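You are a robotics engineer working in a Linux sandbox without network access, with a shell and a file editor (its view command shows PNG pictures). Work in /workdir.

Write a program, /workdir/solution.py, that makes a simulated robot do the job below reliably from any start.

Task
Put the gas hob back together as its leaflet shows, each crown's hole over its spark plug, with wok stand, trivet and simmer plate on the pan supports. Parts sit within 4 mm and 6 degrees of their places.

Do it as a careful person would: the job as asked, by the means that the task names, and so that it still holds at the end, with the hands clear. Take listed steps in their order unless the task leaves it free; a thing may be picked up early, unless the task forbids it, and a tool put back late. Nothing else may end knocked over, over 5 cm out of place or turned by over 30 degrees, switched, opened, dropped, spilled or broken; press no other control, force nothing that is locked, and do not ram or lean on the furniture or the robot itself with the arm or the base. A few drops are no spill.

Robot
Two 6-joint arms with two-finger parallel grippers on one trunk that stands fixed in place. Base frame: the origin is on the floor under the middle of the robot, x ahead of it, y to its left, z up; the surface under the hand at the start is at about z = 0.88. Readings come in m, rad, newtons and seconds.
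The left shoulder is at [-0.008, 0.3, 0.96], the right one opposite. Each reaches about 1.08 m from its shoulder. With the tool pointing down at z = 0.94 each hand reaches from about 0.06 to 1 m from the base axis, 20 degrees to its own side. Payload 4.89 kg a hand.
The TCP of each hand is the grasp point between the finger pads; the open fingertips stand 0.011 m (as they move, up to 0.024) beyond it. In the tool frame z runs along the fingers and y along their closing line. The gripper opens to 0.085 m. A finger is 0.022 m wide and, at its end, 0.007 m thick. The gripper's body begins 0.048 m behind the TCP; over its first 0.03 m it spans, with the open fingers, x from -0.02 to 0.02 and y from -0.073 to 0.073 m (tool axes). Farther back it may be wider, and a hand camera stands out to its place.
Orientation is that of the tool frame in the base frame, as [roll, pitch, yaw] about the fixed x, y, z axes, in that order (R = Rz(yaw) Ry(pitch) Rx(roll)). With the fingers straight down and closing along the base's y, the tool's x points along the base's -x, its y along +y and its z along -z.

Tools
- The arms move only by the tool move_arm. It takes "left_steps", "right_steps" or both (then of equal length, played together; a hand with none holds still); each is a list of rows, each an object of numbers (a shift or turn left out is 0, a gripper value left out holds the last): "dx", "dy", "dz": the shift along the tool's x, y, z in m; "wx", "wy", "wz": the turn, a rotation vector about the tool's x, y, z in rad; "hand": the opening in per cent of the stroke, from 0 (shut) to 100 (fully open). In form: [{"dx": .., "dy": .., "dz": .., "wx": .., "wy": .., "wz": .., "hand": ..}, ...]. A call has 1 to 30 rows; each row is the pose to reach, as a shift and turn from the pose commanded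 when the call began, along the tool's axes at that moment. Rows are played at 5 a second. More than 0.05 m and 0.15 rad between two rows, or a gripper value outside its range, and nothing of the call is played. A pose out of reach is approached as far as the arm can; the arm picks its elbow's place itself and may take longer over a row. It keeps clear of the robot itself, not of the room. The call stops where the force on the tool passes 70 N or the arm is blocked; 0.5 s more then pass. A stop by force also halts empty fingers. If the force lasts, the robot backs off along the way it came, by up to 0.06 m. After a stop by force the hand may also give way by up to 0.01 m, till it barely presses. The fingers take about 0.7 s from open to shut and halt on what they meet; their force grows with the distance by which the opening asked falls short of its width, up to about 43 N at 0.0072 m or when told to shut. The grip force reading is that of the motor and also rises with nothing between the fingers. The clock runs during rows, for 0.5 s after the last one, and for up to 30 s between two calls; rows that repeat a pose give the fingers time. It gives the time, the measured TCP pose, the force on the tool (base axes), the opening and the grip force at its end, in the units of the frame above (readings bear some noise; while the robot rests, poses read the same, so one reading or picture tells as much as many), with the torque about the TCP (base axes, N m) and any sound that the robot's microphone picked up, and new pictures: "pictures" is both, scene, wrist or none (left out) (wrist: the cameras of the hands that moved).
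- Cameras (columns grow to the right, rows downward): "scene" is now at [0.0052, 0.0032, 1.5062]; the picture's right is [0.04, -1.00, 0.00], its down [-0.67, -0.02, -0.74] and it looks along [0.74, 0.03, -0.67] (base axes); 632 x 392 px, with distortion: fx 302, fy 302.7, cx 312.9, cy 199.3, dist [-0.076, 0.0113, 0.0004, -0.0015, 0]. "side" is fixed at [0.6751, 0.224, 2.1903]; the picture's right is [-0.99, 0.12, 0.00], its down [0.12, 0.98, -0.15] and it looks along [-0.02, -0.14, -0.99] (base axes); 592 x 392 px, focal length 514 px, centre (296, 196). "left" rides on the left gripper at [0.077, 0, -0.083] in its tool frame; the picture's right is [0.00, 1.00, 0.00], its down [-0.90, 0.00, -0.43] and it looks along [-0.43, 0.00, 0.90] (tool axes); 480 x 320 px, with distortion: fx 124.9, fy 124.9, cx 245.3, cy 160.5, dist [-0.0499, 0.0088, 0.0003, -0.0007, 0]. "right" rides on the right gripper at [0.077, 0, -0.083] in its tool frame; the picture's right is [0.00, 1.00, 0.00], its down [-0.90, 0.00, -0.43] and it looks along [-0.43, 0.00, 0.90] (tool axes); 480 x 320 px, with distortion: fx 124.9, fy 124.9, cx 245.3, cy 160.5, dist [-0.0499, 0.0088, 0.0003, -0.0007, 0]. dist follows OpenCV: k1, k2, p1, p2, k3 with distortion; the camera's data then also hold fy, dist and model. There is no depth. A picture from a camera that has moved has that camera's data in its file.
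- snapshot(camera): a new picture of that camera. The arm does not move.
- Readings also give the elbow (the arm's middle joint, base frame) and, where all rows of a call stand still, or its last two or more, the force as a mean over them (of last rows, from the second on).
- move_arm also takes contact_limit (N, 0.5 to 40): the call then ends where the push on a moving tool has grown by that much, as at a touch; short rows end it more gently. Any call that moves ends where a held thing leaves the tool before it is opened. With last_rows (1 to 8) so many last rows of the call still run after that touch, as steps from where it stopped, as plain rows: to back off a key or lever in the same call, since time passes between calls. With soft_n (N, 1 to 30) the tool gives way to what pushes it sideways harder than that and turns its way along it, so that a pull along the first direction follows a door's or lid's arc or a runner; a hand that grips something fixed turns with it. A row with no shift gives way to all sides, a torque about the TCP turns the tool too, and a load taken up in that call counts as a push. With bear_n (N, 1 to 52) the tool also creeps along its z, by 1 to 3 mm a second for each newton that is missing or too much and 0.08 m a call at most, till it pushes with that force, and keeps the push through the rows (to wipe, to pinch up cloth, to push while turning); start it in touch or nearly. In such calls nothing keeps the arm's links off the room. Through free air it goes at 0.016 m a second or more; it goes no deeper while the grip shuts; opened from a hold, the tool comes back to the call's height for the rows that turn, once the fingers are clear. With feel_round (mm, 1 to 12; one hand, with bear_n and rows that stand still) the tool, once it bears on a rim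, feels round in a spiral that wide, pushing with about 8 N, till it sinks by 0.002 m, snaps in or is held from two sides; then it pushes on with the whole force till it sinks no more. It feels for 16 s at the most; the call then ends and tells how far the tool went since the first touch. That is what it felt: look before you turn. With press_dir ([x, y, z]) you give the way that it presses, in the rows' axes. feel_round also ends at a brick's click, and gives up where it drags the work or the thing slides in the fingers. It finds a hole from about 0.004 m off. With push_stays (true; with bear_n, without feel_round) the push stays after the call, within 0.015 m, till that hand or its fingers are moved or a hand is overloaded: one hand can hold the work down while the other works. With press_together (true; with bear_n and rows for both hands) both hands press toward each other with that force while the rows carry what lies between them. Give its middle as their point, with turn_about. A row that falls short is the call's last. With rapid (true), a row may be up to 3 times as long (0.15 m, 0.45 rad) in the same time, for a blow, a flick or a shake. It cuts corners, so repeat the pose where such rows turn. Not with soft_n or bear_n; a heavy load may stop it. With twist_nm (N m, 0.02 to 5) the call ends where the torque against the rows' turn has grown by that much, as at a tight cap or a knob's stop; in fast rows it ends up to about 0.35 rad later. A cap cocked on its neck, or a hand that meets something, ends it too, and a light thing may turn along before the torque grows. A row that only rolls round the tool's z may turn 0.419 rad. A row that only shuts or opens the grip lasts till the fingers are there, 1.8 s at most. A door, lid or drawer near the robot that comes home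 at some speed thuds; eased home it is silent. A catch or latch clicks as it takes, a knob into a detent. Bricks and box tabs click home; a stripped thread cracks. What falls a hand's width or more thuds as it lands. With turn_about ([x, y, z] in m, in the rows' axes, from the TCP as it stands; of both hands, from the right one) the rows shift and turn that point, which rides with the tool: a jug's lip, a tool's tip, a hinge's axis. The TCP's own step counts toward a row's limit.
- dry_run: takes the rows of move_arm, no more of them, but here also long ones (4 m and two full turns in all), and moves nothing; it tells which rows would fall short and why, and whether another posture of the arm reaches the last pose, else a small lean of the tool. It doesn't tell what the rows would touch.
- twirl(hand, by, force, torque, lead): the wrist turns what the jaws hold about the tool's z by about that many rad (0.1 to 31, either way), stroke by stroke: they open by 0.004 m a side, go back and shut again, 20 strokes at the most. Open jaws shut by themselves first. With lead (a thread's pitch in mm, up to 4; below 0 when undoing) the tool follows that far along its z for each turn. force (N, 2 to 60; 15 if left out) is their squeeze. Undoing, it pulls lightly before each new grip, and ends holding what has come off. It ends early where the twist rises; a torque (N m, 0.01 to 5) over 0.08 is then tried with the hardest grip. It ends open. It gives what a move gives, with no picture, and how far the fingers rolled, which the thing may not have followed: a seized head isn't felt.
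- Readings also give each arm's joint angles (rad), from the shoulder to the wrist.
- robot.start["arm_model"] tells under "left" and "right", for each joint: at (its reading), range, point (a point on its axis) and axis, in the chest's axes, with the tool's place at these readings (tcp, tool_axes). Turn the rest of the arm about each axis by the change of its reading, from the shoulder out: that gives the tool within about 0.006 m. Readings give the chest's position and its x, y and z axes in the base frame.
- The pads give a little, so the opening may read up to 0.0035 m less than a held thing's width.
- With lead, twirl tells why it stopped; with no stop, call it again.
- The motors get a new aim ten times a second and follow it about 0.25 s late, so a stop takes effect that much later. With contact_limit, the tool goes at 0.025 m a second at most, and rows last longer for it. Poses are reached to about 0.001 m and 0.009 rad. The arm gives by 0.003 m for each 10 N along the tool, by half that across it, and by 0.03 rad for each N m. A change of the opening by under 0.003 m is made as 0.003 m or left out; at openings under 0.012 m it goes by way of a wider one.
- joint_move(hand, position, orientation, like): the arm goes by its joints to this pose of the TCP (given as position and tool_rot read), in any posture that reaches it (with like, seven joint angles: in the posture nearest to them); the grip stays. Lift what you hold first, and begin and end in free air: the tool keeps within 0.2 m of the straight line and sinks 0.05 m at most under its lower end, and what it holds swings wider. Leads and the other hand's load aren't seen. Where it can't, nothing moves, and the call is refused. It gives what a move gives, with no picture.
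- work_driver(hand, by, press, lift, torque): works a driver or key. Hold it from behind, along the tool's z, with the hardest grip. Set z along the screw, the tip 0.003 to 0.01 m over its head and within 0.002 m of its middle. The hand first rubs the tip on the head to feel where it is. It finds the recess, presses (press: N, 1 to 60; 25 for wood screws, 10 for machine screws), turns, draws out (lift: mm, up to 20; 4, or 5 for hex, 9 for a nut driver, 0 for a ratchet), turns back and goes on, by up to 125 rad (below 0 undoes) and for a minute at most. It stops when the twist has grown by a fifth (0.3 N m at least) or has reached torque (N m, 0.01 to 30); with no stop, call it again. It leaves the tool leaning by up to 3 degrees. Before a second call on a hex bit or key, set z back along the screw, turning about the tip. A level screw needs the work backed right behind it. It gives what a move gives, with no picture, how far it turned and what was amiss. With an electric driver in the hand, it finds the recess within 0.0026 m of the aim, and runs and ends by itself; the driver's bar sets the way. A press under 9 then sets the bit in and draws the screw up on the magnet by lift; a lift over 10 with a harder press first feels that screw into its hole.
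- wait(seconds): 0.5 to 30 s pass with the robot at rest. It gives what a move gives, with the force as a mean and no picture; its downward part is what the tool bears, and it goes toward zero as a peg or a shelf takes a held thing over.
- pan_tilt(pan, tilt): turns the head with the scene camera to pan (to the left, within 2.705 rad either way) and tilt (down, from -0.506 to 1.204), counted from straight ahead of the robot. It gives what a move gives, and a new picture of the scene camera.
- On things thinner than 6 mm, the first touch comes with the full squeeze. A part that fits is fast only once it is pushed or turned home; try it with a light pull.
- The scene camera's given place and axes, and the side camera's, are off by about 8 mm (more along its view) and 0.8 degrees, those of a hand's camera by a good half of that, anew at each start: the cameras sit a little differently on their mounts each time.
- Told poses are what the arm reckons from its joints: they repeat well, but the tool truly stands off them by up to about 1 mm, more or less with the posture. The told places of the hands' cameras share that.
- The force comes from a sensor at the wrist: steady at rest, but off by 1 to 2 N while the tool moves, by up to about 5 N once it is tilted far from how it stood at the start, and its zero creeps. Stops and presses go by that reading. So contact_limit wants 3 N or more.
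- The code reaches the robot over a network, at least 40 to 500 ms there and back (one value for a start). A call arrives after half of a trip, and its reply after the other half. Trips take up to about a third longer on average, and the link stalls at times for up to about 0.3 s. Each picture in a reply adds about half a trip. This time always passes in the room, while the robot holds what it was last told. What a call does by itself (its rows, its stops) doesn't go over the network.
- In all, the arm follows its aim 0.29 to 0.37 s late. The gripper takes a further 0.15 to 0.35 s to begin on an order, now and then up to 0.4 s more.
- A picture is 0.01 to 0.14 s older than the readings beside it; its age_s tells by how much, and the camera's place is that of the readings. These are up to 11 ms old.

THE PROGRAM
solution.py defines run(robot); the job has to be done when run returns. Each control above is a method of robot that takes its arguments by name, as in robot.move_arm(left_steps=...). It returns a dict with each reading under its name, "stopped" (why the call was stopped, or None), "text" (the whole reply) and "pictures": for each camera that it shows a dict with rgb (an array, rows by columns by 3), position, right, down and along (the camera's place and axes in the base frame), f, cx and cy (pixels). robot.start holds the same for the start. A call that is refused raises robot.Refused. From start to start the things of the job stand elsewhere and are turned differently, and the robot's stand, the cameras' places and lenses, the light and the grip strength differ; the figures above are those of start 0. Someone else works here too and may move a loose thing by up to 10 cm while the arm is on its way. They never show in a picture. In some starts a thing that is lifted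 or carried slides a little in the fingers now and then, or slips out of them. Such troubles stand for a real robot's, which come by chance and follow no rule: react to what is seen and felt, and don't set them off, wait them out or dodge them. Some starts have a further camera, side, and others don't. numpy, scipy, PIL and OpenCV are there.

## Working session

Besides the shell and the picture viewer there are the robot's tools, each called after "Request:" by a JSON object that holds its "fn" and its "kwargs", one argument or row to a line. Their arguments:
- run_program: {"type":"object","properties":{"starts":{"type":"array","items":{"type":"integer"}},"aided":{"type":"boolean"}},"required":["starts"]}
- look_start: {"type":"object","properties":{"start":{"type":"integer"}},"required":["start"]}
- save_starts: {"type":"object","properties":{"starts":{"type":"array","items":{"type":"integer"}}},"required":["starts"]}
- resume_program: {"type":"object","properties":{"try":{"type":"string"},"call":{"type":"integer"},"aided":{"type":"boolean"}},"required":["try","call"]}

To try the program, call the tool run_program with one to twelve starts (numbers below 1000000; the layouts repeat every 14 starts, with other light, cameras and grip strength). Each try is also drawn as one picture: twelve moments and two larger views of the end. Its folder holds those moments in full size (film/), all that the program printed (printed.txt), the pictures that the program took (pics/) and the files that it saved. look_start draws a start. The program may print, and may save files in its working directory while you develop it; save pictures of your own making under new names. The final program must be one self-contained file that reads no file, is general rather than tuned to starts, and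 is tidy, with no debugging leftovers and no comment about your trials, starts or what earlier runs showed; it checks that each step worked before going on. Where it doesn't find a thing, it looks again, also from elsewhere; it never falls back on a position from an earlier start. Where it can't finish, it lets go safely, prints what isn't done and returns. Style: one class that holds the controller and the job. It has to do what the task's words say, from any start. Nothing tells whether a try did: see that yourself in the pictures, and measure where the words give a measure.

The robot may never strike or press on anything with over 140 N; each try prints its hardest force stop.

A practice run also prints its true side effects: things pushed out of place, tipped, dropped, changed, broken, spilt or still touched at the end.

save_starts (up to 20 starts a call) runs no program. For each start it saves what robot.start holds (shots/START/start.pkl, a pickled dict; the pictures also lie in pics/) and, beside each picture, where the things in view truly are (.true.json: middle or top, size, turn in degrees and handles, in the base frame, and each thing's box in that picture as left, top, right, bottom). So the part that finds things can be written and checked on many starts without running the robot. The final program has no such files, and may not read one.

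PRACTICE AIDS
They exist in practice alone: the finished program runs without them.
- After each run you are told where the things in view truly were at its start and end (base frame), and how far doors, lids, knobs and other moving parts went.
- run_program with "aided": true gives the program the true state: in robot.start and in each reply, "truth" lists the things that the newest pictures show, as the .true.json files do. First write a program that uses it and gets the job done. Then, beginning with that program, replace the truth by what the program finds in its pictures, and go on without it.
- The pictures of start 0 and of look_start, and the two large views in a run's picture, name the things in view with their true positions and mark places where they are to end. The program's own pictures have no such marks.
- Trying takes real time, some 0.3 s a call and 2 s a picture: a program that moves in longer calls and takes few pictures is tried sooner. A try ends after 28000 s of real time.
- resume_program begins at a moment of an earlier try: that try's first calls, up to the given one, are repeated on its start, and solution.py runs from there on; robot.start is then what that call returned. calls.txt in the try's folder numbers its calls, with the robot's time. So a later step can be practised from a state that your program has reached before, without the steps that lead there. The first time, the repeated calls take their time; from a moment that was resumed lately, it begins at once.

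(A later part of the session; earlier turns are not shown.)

```bash
cd /workdir && ls && ls runs | tail -20 && wc -l src/*.py
```

```text
__pycache__
build.py
cal.py
cal1025.pkl
cand.py
capjob.py
dev.py
devjob.py
devrun.py
dropjob.py
ds.py
e1.py
e10.py
e2.py
e3.py
e4.py
e5.py
e6.py
e7.py
e8.py
e9.py
ed.py
fallback_052.py
final.py
final_055.py
final_064.py
final_069.py
hc
hob.py
hob_old.py
hunts_acc.pkl
judge.py
lay.py
leaf_fit.pkl
leaf_top.npy
lib.py
m0right.npy
m1.txt
m2.txt
mock.py
mont.py
pics
platejob.py
rebuild.py
rep.py
rep2.py
rep3.py
runs
sheet.png
sheet.py
shots
slides.py
solution.py
src
src_055
src_064
src_069
src_ctx10
src_ctx11
src_ctx12
src_ctx5
src_ctx6
src_ctx7
src_ctx8
src_ctx9
stackjob.py
start0
state1045.pkl
sv
t1.py
t10.py
t11.py
t12.py
t13.py
t14.py
t15.py
t16.py
t2.py
t3.py
t4.py
t40.py
t41.py
t42.py
t43.py
t44.py
t45.py
t46.py
t47.py
t48.py
t49.py
t5.py
t50.py
t51.py
t52.py
t53.py
t54.py
t55.py
t56.py
t57.py
t58.py
t6.py
t60.py
t61.py
t62.py
t63.py
t64.py
t7.py
t70.py
t71.py
t72.py
t73.py
t74.py
t75.py
t76.py
t77.py
t78.py
t79.py
t8.py
t80.py
t81.py
t82.py
t83.py
t84.py
t85.pkl
t85.py
t86.py
t87.py
t9.py
t90.py
t91.py
t92.py
t93.py
t94.py
tab.py
v
v062.png
v063.png
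wedgejob.py
064_start1038
064_start1039
064_start1041
064_start1045
064_start1048
064_start1049
065_start1036
066_start1036
067_start1036
068_start1045
069_start1028
069_start1040
069_start1044
069_start1047
069_start1050
069_start1051
069_start1053
069_start1055
069_start1059
069_start1062
  101 src/a_head.py
  150 src/a_parts.py
  179 src/b_motion.py
  187 src/c_camera.py
  256 src/d_room.py
  162 src/e_find.py
  324 src/f_carry.py
  142 src/g_cap.py
  153 src/h_supports.py
  106 src/i_job.py
 1760 total
```

```bash
cd /workdir && ls runs/069* | head -50
```

```text
runs/069_start1028:
calls.txt
film
film.png
pics
printed.txt
solution.py

runs/069_start1040:
calls.txt
film
film.png
pics
printed.txt
solution.py

runs/069_start1044:
calls.txt
film
film.png
pics
printed.txt
solution.py

runs/069_start1047:
calls.txt
film
film.png
pics
printed.txt
solution.py

runs/069_start1050:
calls.txt
film
film.png
pics
printed.txt
solution.py

runs/069_start1051:
calls.txt
film
film.png
pics
printed.txt
solution.py

runs/069_start1053:
calls.txt
```

```bash
cd /workdir && cat src/a_head.py src/a_parts.py src/b_motion.py
```

```text
"""Puts the gas hob back together: crowns, caps, pan supports, then the accessories.

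Places are given in the hob's frame: the origin is on the counter under the middle of the
glass, x points to the back, y to the left and z up. Lengths are in m, angles in rad.
"""
from contextlib import suppress
from itertools import islice, product
from types import SimpleNamespace as Record

import cv2
import numpy as np
from scipy.interpolate import interp1d
from scipy.ndimage import distance_transform_edt, gaussian_filter1d, map_coordinates, maximum_filter
from scipy.optimize import least_squares
from scipy.signal import fftconvolve
from scipy.sparse import diags
from scipy.sparse.csgraph import dijkstra
from scipy.spatial.transform import Rotation, Slerp

DEG = np.pi / 180
UP = np.array([0., 0., 1.])
HANDS = ('right', 'left')

# The robot.
COUNTER = .88
STROKE = .085
CAMERA_AT = np.array([.077, 0, -.083])
CAMERA_AXES = Rotation.from_matrix([[0, -.9027, -.4303], [1, 0, 0], [0, -.4303, .9027]]).as_matrix()
NECK = np.array([0, 0, 1.36])
PARK = {'right': (.35, -.6, 1.12), 'left': (.35, .62, 1.3)}

# The hob.
GLASS = np.array([.232, .288, .005])
CALIBRATION = ((.03, -.02, .17, -150, 0), (.08, .0, .26, -90, 0), (.0, -.06, .17, -45, 15),
               (.0, -.04, .17, 0, 0), (.15, -.15, .3, 0, -20), (.03, -.08, .24, 45, 15),
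               (.07, -.04, .17, 90, 0), (.1, -.03, .22, 135, -10))
SURVEY = ((-.13, .42), (-.33, .42), (-.33, .65), (-.1, .68), (.13, .62), (.15, .42))
MAP_LOW, MAP_HIGH, MAP_PITCH = np.array([-.7, -.45]), np.array([.65, 1.1]), .003
TALL = .3
# The wall behind the counter, and how far the utensils that hang on it may stand out.
WALL, HANGING = .34, .07


def rot(vector):
    return cv2.Rodrigues(np.array(vector, float))[0]


def rotvec(matrix):
    return Rotation.from_matrix(matrix).as_rotvec()


def spin(angle):
    return rot([0, 0, angle])


def toward(angle):
    """Level unit vectors at the given angles."""
    return np.stack([np.cos(angle), np.sin(angle), np.zeros_like(angle)], -1)


def wrap(angle, period=2 * np.pi):
    return (angle + period / 2) % period - period / 2


def at(point, z):
    return np.array([point[0], point[1], z])


def apart(a, b):
    """The level distance between two points."""
    return np.linalg.norm((np.asarray(a) - b)[..., :2], axis=-1)


def grounded(point):
    """The point of the glass or the counter that lies under a point."""
    return at(point, GLASS[2] * (abs(point[:2]) < GLASS[:2]).all())


def down(heading, lean=0.):
    """Tool axes with the fingers down, leaning toward the heading that the camera faces."""
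    return spin(heading) @ rot([0, -lean, 0]) @ np.diag([-1., 1., -1.])


def rolled(angle):
    """Tool axes with the camera at the back and the fingers swung from straight down to the right."""
    return rot([-angle, 0, 0]) @ down(0)


def tip_length(width):
    """How far the fingertips stand beyond the TCP at this opening."""
    return np.sqrt(.0571 ** 2 - (width / 2 - .005) ** 2) - .0325


def hand_boxes(width):
    """Low and high corners of the hand's left half in tool axes: pad, link, knuckle, body."""
    half, tip = width / 2, tip_length(width)
    return np.array([[(-.011, half, tip - .038), (.011, half + .007, tip)],
                     [(-.014, half - .002, tip - .062), (.014, half + .024, tip - .036)],
                     [(-.02, .7 * half, -.1), (.02, .058 + .35 * half, tip - .06)],
                     [(-.035, 0, -.24), (.035, .04, -.062)]])


def shape(radius, height, outline, tones, rings, bars=(), fold=0, sure=.2, handle=0):
    """How a part looks from above, from sizes in mm and angles in degrees.

    outline: the height and the radii of the circles by which it is spotted from afar.
    tones: bands as (inner radius, outer radius, darkest, lightest), the counter's tone being 1.
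    rings: round edges as (radius, height, sign); the sign is 1 where it gets lighter outward.
    bars: radial marks that tell its turn, as (angle, from, to, height, half width, sign).
    fold: in how many turns it is the same, 0 if it is round. sure: the least match that counts.
    handle: how far out the middle of its handle lies, if it has one.
    """
    edges = []
    for r, z, sign in rings:
        edges += [(u * r + z * UP, u, sign, False)
                  for u in toward(np.linspace(0, 2 * np.pi, int(12 + 1.2 * r), endpoint=False))]
    for angle, inner, outer, z, half, sign in bars:
        u, across = toward(np.array([angle, angle + 90]) * DEG)
        edges += [(u * r + z * UP + side * half * across, side * across, -sign, True)
                  for r in np.linspace(inner, outer, 10) for side in (1, -1)]
    points, outward, signs, marks = map(np.array, zip(*edges))
    return dict(radius=radius / 1e3, height=height / 1e3, outline=np.array(outline) / 1e3, tones=tones,
                pairs=np.stack([points - .9 * outward, points + .9 * outward]) / 1e3, signs=signs,
                marks=marks, fold=fold, sure=sure, handle=handle / 1e3)


def cap_shape(radius, z=1.5, sign=1):
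    return shape(radius, 5, (z + .5, radius - .7), [(0, radius - 4, 0, .2)], [(radius - .25, z, sign)], sure=.38)


def crown_marks(angle, inner, outer, z, half, rib_inner, rib_half):
    """The boxed hole for the spark plug, and the two ribs at a third of a turn from it."""
    return [(angle, inner, outer, z, .8, 1), (-angle, inner, outer, z, .8, 1), (0, outer - 7, outer, z, half, -1),
            (120, rib_inner, rib_inner + 6.5, z, rib_half, 1), (-120, rib_inner, rib_inner + 6.5, z, rib_half, 1)]


DIAGONALS = (45, 135, 225, 315)
SHAPES = {
    'wok ring': shape(65, 6, (2, 64, 33.3), [(0, 28, .75, 2), (38, 60, 0, .2)],
                      [(64.7, 1.5, 1), (32.8, 3, -1)], sure=.33),
    'large cap': cap_shape(49.5),
    'medium cap': cap_shape(37),
    'small cap': cap_shape(26.5),
    'wok cap': cap_shape(23.2),
    'small crown': shape(23.5, 20, (14, 23.2), [(0, 4, 0, .36), (7, 19, .3, .6)],
                         [(4.5, 17.5, 1), (14, 16, -1), (18, 19.5, 1), (23.5, 16, 0)],
                         crown_marks(15, 11, 21, 19, 3.5, 13, 1.4), 1),
    'medium crown': shape(32.5, 18, (14, 32), [(0, 4, 0, .36), (8, 28, .3, .6)],
                          [(5.5, 15.5, 1), (24.5, 15, -1), (27, 17.5, 1), (32, 14.5, 0)],
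                          crown_marks(12, 17, 30, 17.2, 4.5, 22, 1.6), 1),
    'large crown': shape(44.5, 17.4, (14, 44), [(0, 4, 0, .36), (10, 40, .3, .6)],
                         [(7.5, 16, 1), (36.5, 13, -1), (39, 17.5, 1), (44.5, 13.5, 0)],
                         crown_marks(8, 28, 42, 17.2, 4.2, 34, 1.8), 1),
    'wok crown': shape(62, 22, (14, 61.5), [(0, 57, .35, .65)],
                       [(4.5, 17, 1), (16.5, 22, 1), (40.5, 20, 1), (56.5, 22, 1), (61.5, 18.5, 0)],
                       [(a, 28, 38, 16, 9.3, -1) for a in (80, 200, 320)], 3),
    'trivet': shape(50.5, 16, (14, 50), [(0, 12, .6, 2), (44, 49, 0, .45)], [(50, 14, 0)],
                    [(a, 14, 40, 15, 2.6, 0) for a in DIAGONALS], 4, .28),
    'simmer plate': shape(70, 12, (11, 69.3), [(0, 55, .7, 1.05), (55, 66, .7, 1.05)],
                          [(r + side, 12, side) for r in (20, 35, 50) for side in (-1, 1)] + [(69.3, 11, 0)],
                          [(0, 62, 112, 19, 8.3, 0)], 1, .09, 87),
    'wok stand': shape(76.5, 42, (22, 68.5, 76.7), [(0, 40, .7, 2), (60, 68, .45, .9), (82, 90, .7, 2)],
                       [(68.5, 23.5, 1), (76.7, 22, 0)],
                       [(a, *prong, 2.5, 0) for a in DIAGONALS for prong in ((70, 78, 40), (60, 68, 29))], 4, .17),
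}
SEATED_SHAPES = {'wok ring': shape(65, 6, (), (), [(35, 3, -1)], sure=.1),
                 'wok cap': shape(23.2, 5, (), (), [(23, 1.5, 1)], sure=.16)}
# For parts that may lie anywhere: against the black glass, black ones may show lighter as well as darker.
DIM_SHAPES = {'wok ring': shape(65, 6, (4, 64.5, 34.5), [(38, 60, 0, .2)], [(64.7, 3.5, 0), (34.5, 4.5, 0)]),
              'simmer plate': {**SHAPES['simmer plate'], 'tones': [(0, 55, .3, 2)]},
              **{name: cap_shape(1e3 * SHAPES[name]['radius'], 3.5, 0) for name in SHAPES if 'cap' in name}}


def hold(width, opening, tip, squeeze=0, release=None, radius=0, bearings=range(0, 360, 10),
         leans=(0, 8, -8, 15, -15, 22, -22), inset=4, wedge=0, across=False):
    """How a part is gripped, from sizes in mm and angles in degrees.

    The fingers close along a radius (or across it), on the point at that radius and one of the bearings,
    with their low corner at the height tip and that point inset from the corner. A part too wide for
    them is wedged between the open fingers by pushing that much deeper, and squeezed out again.
    """
    poses = []
    for bearing, side, lean in product(bearings, (90, -90) if radius else (90,), leans):
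        R = down((bearing + side + 90 * across) * DEG, lean * DEG)
        corner = np.array([11 * np.sign(lean), 0, 1e3 * tip_length(width / 1e3)])
        middle = corner - [inset * np.sign(lean), 0, 0]
        poses.append((3e-5 * abs(lean), at(radius * toward(bearing * DEG) - R @ middle, tip - R[2] @ corner) / 1e3, R))
    return Record(width=width / 1e3, opening=opening / 1e3, squeeze=squeeze / 1e3, tip=tip / 1e3,
                  release=(release or opening) / 1e3, wedge=wedge / 1e3, poses=poses)


def duty(burner, seat, hold, angle=0, slack=2, after=None, covers=None, spares=()):
    """Where a part belongs: over which point, at what height (mm) and turn (degrees).

    slack: how much higher it may come to rest. after: what has to be in place first. covers: its crown.
    spares: other holds, for where the first one finds no room.
    """
    return dict(goal=at(burner, seat / 1e3), goal_angle=angle * DEG, hold=hold, choices=(hold, *spares),
                slack=slack / 1e3, after=after, covers=covers)


WOK, MEDIUM, LARGE, SMALL = np.array([(-.0751, .1633), (.1258, .1505), (.1236, -.162), (-.077, -.1625)])
# What stands on the glass, as middle, radius and top: dishes, cups, thermocouples, spark plugs and knobs.
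FIXTURES = [(WOK, .085, .013), (MEDIUM, .056, .009), (LARGE, .066, .009), (SMALL, .056, .009),
            (WOK, .048, .016), (MEDIUM, .02, .016), (LARGE, .024, .016), (SMALL, .016, .016),
            (MEDIUM + (.025, -.028), .006, .026), (LARGE + (.034, -.033), .006, .026),
            (SMALL + (.021, -.018), .006, .026), (WOK + (-.012, .029), .004, .026),
            (MEDIUM + (.023, -.012), .004, .026), (LARGE + (.035, -.013), .004, .026),
            (SMALL + (.017, -.005), .004, .026)] + [((-.2, -.06 * k), .02, .025) for k in range(4)]
SIDES = [side + shift for side in (0, 90, 180, 270) for shift in (-8, 0, 8)]
CROWNS = {
    'small crown': duty(SMALL, 7, hold(47.7, 57, 9), -15.6),
    'medium crown': duty(MEDIUM, 11, hold(64.8, 74, 8), -28),
    'large crown': duty(LARGE, 11, hold(85, 85, 14, release=78, leans=(10, -10, 16, -16), inset=13, wedge=23), -21),
    'wok crown': duty(WOK, 13, hold(40, 52, 16, leans=(0, 8, -8)), -87),
}
CAPS = {
    'small cap': duty(SMALL, 26, hold(53.1, 60, .5, 49), slack=1.2, covers='small crown'),
    'medium cap': duty(MEDIUM, 28, hold(74.1, 81, .5, 70), slack=1.2, covers='medium crown'),
    'wok ring': duty(WOK, 33, hold(32.4, 42, .5, 24, 38, radius=49.5, leans=(0,)), slack=1.2,
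                     covers='wok crown'),
    'wok cap': duty(WOK, 33, hold(46.5, 53.5, .5, 42.5, 50, leans=(0,)), slack=1.2,
                    covers='wok crown', after='wok ring'),
}
LARGE_CAP = {'large cap': duty(LARGE, 28, hold(4.5, 28, 0, bearings=()), covers='large crown')}
ACCESSORIES = {
    'simmer plate': duty(LARGE, 45, hold(55, 66, 12.8, radius=87, bearings=(0,), leans=(0,)), 136,
                         spares=[hold(18, 32, 12.8, radius=r, bearings=(0,), leans=(0,), across=True)
                                 for r in (73, 90)]),
    'trivet': duty(SMALL, 45, hold(8.7, 24, 7, radius=46, bearings=SIDES, leans=(0, 10, -10))),
    'wok stand': duty(WOK + (.0017, .0058), 46, hold(9.6, 28, 8, radius=71.5, bearings=SIDES, leans=(0, 10, -10)), -1),
}
DUTIES = {**CROWNS, **CAPS, **LARGE_CAP, **ACCESSORIES}

# The pan supports: half their length and width between the bars' middles, and where they belong.
# handles: where the top bar is free to be gripped. crosses: where its raised fingers point. pinches: two
# bars that cross, each as a point for the fingertips and the hand's heading, the second by the centre of mass.
# probe: a free point on top of the crossbar.
FRAME = np.array([.1975, .134])
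CROSSBAR = .017
LEAN = 14 * DEG
SUPPORTS = {
    'left pan support': dict(goal=np.array([.0245, .1212, 0]), goal_angle=-.5 * DEG, bears=('wok stand',),
                             handles=(0, -.015, -.03, -.045, -.07), probe=(CROSSBAR, .005, .0175),
                             crosses=(WOK + (.0017, .0058), MEDIUM + (0, .003)),
                             pinches=(((.048, .035, .039), 0), ((CROSSBAR, .005, .009), -90))),
    'right pan support': dict(goal=np.array([.024, -.1623, 0]), goal_angle=0., bears=('trivet', 'simmer plate'),
                              handles=(.024,), probe=(CROSSBAR, .075, .0175), crosses=(SMALL, LARGE),
                              pinches=(((CROSSBAR, .075, .009), -90), ((-.004, 0, .038), 0))),
}


class HobJob:
    """The controller and the job. A step that fails raises RuntimeError and is tried again."""

    def __init__(self, robot):
        self.robot = robot
        self.reply = robot.start
        self.troubles = (RuntimeError, robot.Refused)
        chest, axes = np.array(self.reply['chest position']), np.array(self.reply['chest axes']).T
        self.arms = {}
        for hand in HANDS:
            model, used = robot.start['arm_model'][hand], [0, 1, 3, 4, 5, 6]
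            self.arms[hand] = Record(
                home=np.array(model['at'])[used], limits=np.array(model['range'])[used],
                points=np.array(model['point'])[used] @ axes.T + chest,
                axes=np.array(model['axis'])[used] @ axes.T,
                tcp=axes @ model['tcp'] + chest, tool=axes @ np.array(model['tool_axes']).T,
                origin=COUNTER * UP, yaw=0., mount=np.zeros(6), calibrated=False, parked=False,
                aim=None, behind=None, beyond=[])
        self.table = self.grid(MAP_LOW, MAP_HIGH, MAP_PITCH, 0)
        self.worktop = (abs(self.table[..., 0] + .06) < .38) & (abs(self.table[..., 1] - .53) < .22)
        self.heights = np.zeros(self.worktop.shape)
        self.parts = {name: Record(name=name, place=None, angle=0., tilt=np.eye(3), done=False, astray=False,
                                   shaken=False, stops=0, failures=0, tried=[], sightings=[],
                                   **SHAPES[name], **DUTIES[name])
                      for name in SHAPES}
        self.supports = [Record(name=name, place=None, angle=0., done=False, failures=0, **SUPPORTS[name])
                         for name in SUPPORTS]
        self.hand, self.held, self.way = 'right', None, None
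        self.surveyed = []

    # ------------------------------------------------------------------ kinematics

    def to_base(self, hand, p, R):
        arm = self.arms[hand]
        return arm.origin + spin(arm.yaw) @ p, spin(arm.yaw) @ R

    def to_hob(self, hand, p, R):
        arm = self.arms[hand]
        return (np.asarray(p) - arm.origin) @ spin(arm.yaw), spin(-arm.yaw) @ R

    def base_pose(self, hand):
        return (np.array(self.reply[hand + '_position'], float),
                Rotation.from_euler('xyz', self.reply[hand + '_tool_rot']).as_matrix())

    def pose(self, hand):
        return self.to_hob(hand, *self.base_pose(hand))

    def width(self, hand):
        return self.reply[hand + '_grip_width']

    def wrench(self, hand):
        """The force and the torque on the tool."""
        return np.array([self.reply[hand + '_ft_force'], self.reply[hand + '_ft_torque']]) @ spin(self.arms[hand].yaw)

    def joints(self, hand):
        return np.array(self.reply[hand + '_joint angles'])[[0, 1, 3, 4, 5, 6]]

    def chain(self, hand, q):
        """The tool's pose and the joints' points and axes at these angles, in the base frame."""
        arm = self.arms[hand]
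        t, R, points, axes = np.zeros(3), np.eye(3), [], []
        for point, axis, turn in zip(arm.points, arm.axes, q - arm.home):
            points.append(R @ point + t)
            axes.append(R @ axis)
            step = rot(axis * turn)
            t, R = t + R @ (point - step @ point), R @ step
        return R @ arm.tcp + t, R @ arm.tool, np.array(points), np.array(axes)

    def solve(self, hand, p, R, margin=0.):
        """Joint angles for a pose in the arm's usual posture, or None if it is out of reach."""
        arm = self.arms[hand]
        p, R = self.to_base(hand, p, R)
        q = arm.home.copy()
        low, high = arm.limits.T.copy()
        low[[2, 4]], high[0] = (.15 + margin, .15), 1.13 - margin / 2
        misses = [np.inf] * 4
        for _ in range(40):
            t, tool, points, axes = self.chain(hand, q)
            error = np.r_[p - t, .3 * np.cross(tool[:, 2], R[:, 2])]
            misses.append(np.linalg.norm(error))
            if misses[-1] > .9 * misses[-5]:
                break
            if misses[-1] < 5e-4:
                roll = np.arctan2(np.cross(tool[:, 0], R[:, 0]) @ axes[5], tool[:, 0] @ R[:, 0])
                q[5] = wrap(q[5] + roll)
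                cramped = (apart(points[5], points[0]) < .23
                           or q[0] > 0 and np.linalg.norm(points[2] - NECK) < .273 + margin / 20)
                return None if cramped or abs(q[5]) > high[5] - .03 - margin / 2 else q
            swing = axes[:5] - np.outer(axes[:5] @ tool[:, 2], tool[:, 2])
            J = np.hstack([np.cross(axes[:5], t - points[:5]), .3 * swing])
            step = np.linalg.solve(J @ J.T + 1e-4 * np.eye(5), J @ error)
            q[:5] = np.clip(q[:5] + step / max(1, abs(step).max() / .5), low[:5], high[:5])
        return None

    # ------------------------------------------------------------------ motion

    def play(self, hand, poses, width=None, pressing=False, **options):
        """Runs the tool through the poses and tells why it stopped early, if it did.

        Rows count from the measured pose, or while pressing from the pose last aimed at.
        """
        arm = self.arms[hand]
        arm.parked = False
        p0, R0 = arm.aim if pressing else self.pose(hand)
        rows = []
        for p, R in poses:
            numbers = np.r_[(p - p0) @ R0, rotvec(R0.T @ R)].tolist()
            rows.append(dict(zip(('dx', 'dy', 'dz', 'wx', 'wy', 'wz'), numbers)))
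            if width is not None:
                rows[-1]['hand'] = float(np.clip(100 * width / STROKE, 0, 100))
        self.reply = self.robot.move_arm(**{hand + '_steps': rows}, **options)
        arm.aim = self.pose(hand) if self.reply['stopped'] else poses[-1]
        row = np.argmin([np.linalg.norm(p - arm.aim[0]) for p, _ in poses])
        arm.behind = poses[max(row - 2, 0) if self.reply['stopped'] else row // 2]
        return self.reply['stopped']

    def swing(self, hand, p, R0, R):
        """The tool's axes as a function of the share of a turn, the way round that the wrist allows."""
        if np.allclose(R0, R, atol=.03):
            return Slerp([0, 1], Rotation.from_matrix([R0, R]))
        q0, q1 = self.joints(hand), self.solve(hand, p, R)
        if q1 is None:
            raise RuntimeError(f'a pose is out of reach of the {hand} arm')
        if abs(q1 - q0).max() < 1:
            return Slerp([0, 1], Rotation.from_matrix([R0, R]))
        shares = np.linspace(0, 1, 13)
        turns = [self.to_hob(hand, *self.chain(hand, q0 + s * (q1 - q0))[:2])[1] for s in shares[1:-1]]
        return Slerp(shares, Rotation.from_matrix([R0, *turns, R]))

    def follow(self, hand, points, turns, width=None, step=.04, turn=.13, pressing=False, **options):
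        """Follows a finely sampled path and tells whether a touch that was asked for ended it."""
        effort = np.maximum(np.linalg.norm(np.diff(points, axis=0), axis=1) / step,
                            (turns[:-1].inv() * turns[1:]).magnitude() / turn)
        clock = np.r_[0, np.cumsum(effort + 1e-9)]
        ticks = np.linspace(0, clock[-1], int(clock[-1]) + 2)[1:]
        poses = list(zip(interp1d(clock, points, axis=0)(ticks), Slerp(clock, turns)(ticks).as_matrix()))
        poses += [poses[-1]] * (2 if 'pictures' in options else 1)
        count = 1 + (len(poses) - 1) // (9 if self.held and self.held.hold.wedge else 30)
        for k, piece in enumerate(np.array_split(np.arange(len(poses)), count)):
            settings = {key: options[key] for key in options if key != 'pictures' or k == count - 1}
            stopped = self.play(hand, [poses[i] for i in piece], width, pressing or k > 0, **settings)
            if self.held and not self.holds(hand, self.held):
                raise RuntimeError(f'the {self.held.name} is not in the fingers')
            if stopped and 'contact_limit' in options and 'changed by' in stopped:
                return True
            if stopped:
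                raise RuntimeError(stopped)
        if not pressing and np.linalg.norm(self.pose(hand)[0] - points[-1]) > .015:
            self.arms[hand].beyond.append(poses[-1])
            raise RuntimeError(f'the {hand} arm fell short')
        return False

    def move(self, hand, p, R=None, width=None, pressing=False, **options):
        """Moves in a straight line."""
        p0, R0 = self.arms[hand].aim if pressing else self.pose(hand)
        shares = np.linspace(0, 1, 25)
        turns = self.swing(hand, p, R0, R0 if R is None else R)(shares)
        return self.follow(hand, p0 + np.outer(shares, p - p0), turns, width, pressing=pressing, **options)

    def touch(self, hand, p, limit=4, step=.002):
        """Moves slowly toward p and tells whether something was met on the way."""
        return self.move(hand, p, step=step, contact_limit=limit)

    def descend(self, hand, p, step=.004):
        """Goes down to p with care; what stops the fingers on the way is entered in the height map."""
        if all(self.touch(hand, p, step=step) and self.pose(hand)[0][2] > p[2] + .002 for _ in range(2)):
            self.note_obstacle(hand)

    def rise(self, hand, z, step=.04):
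        p, R = self.pose(hand)
        if p[2] < z:
            self.move(hand, at(p, z), R, step=step)

    def grip(self, hand, width):
        """Drives the fingers to an opening and gives the opening that they reach."""
        self.play(hand, [self.arms[hand].aim] * 4, width, pressing=True)
        return self.width(hand)
```

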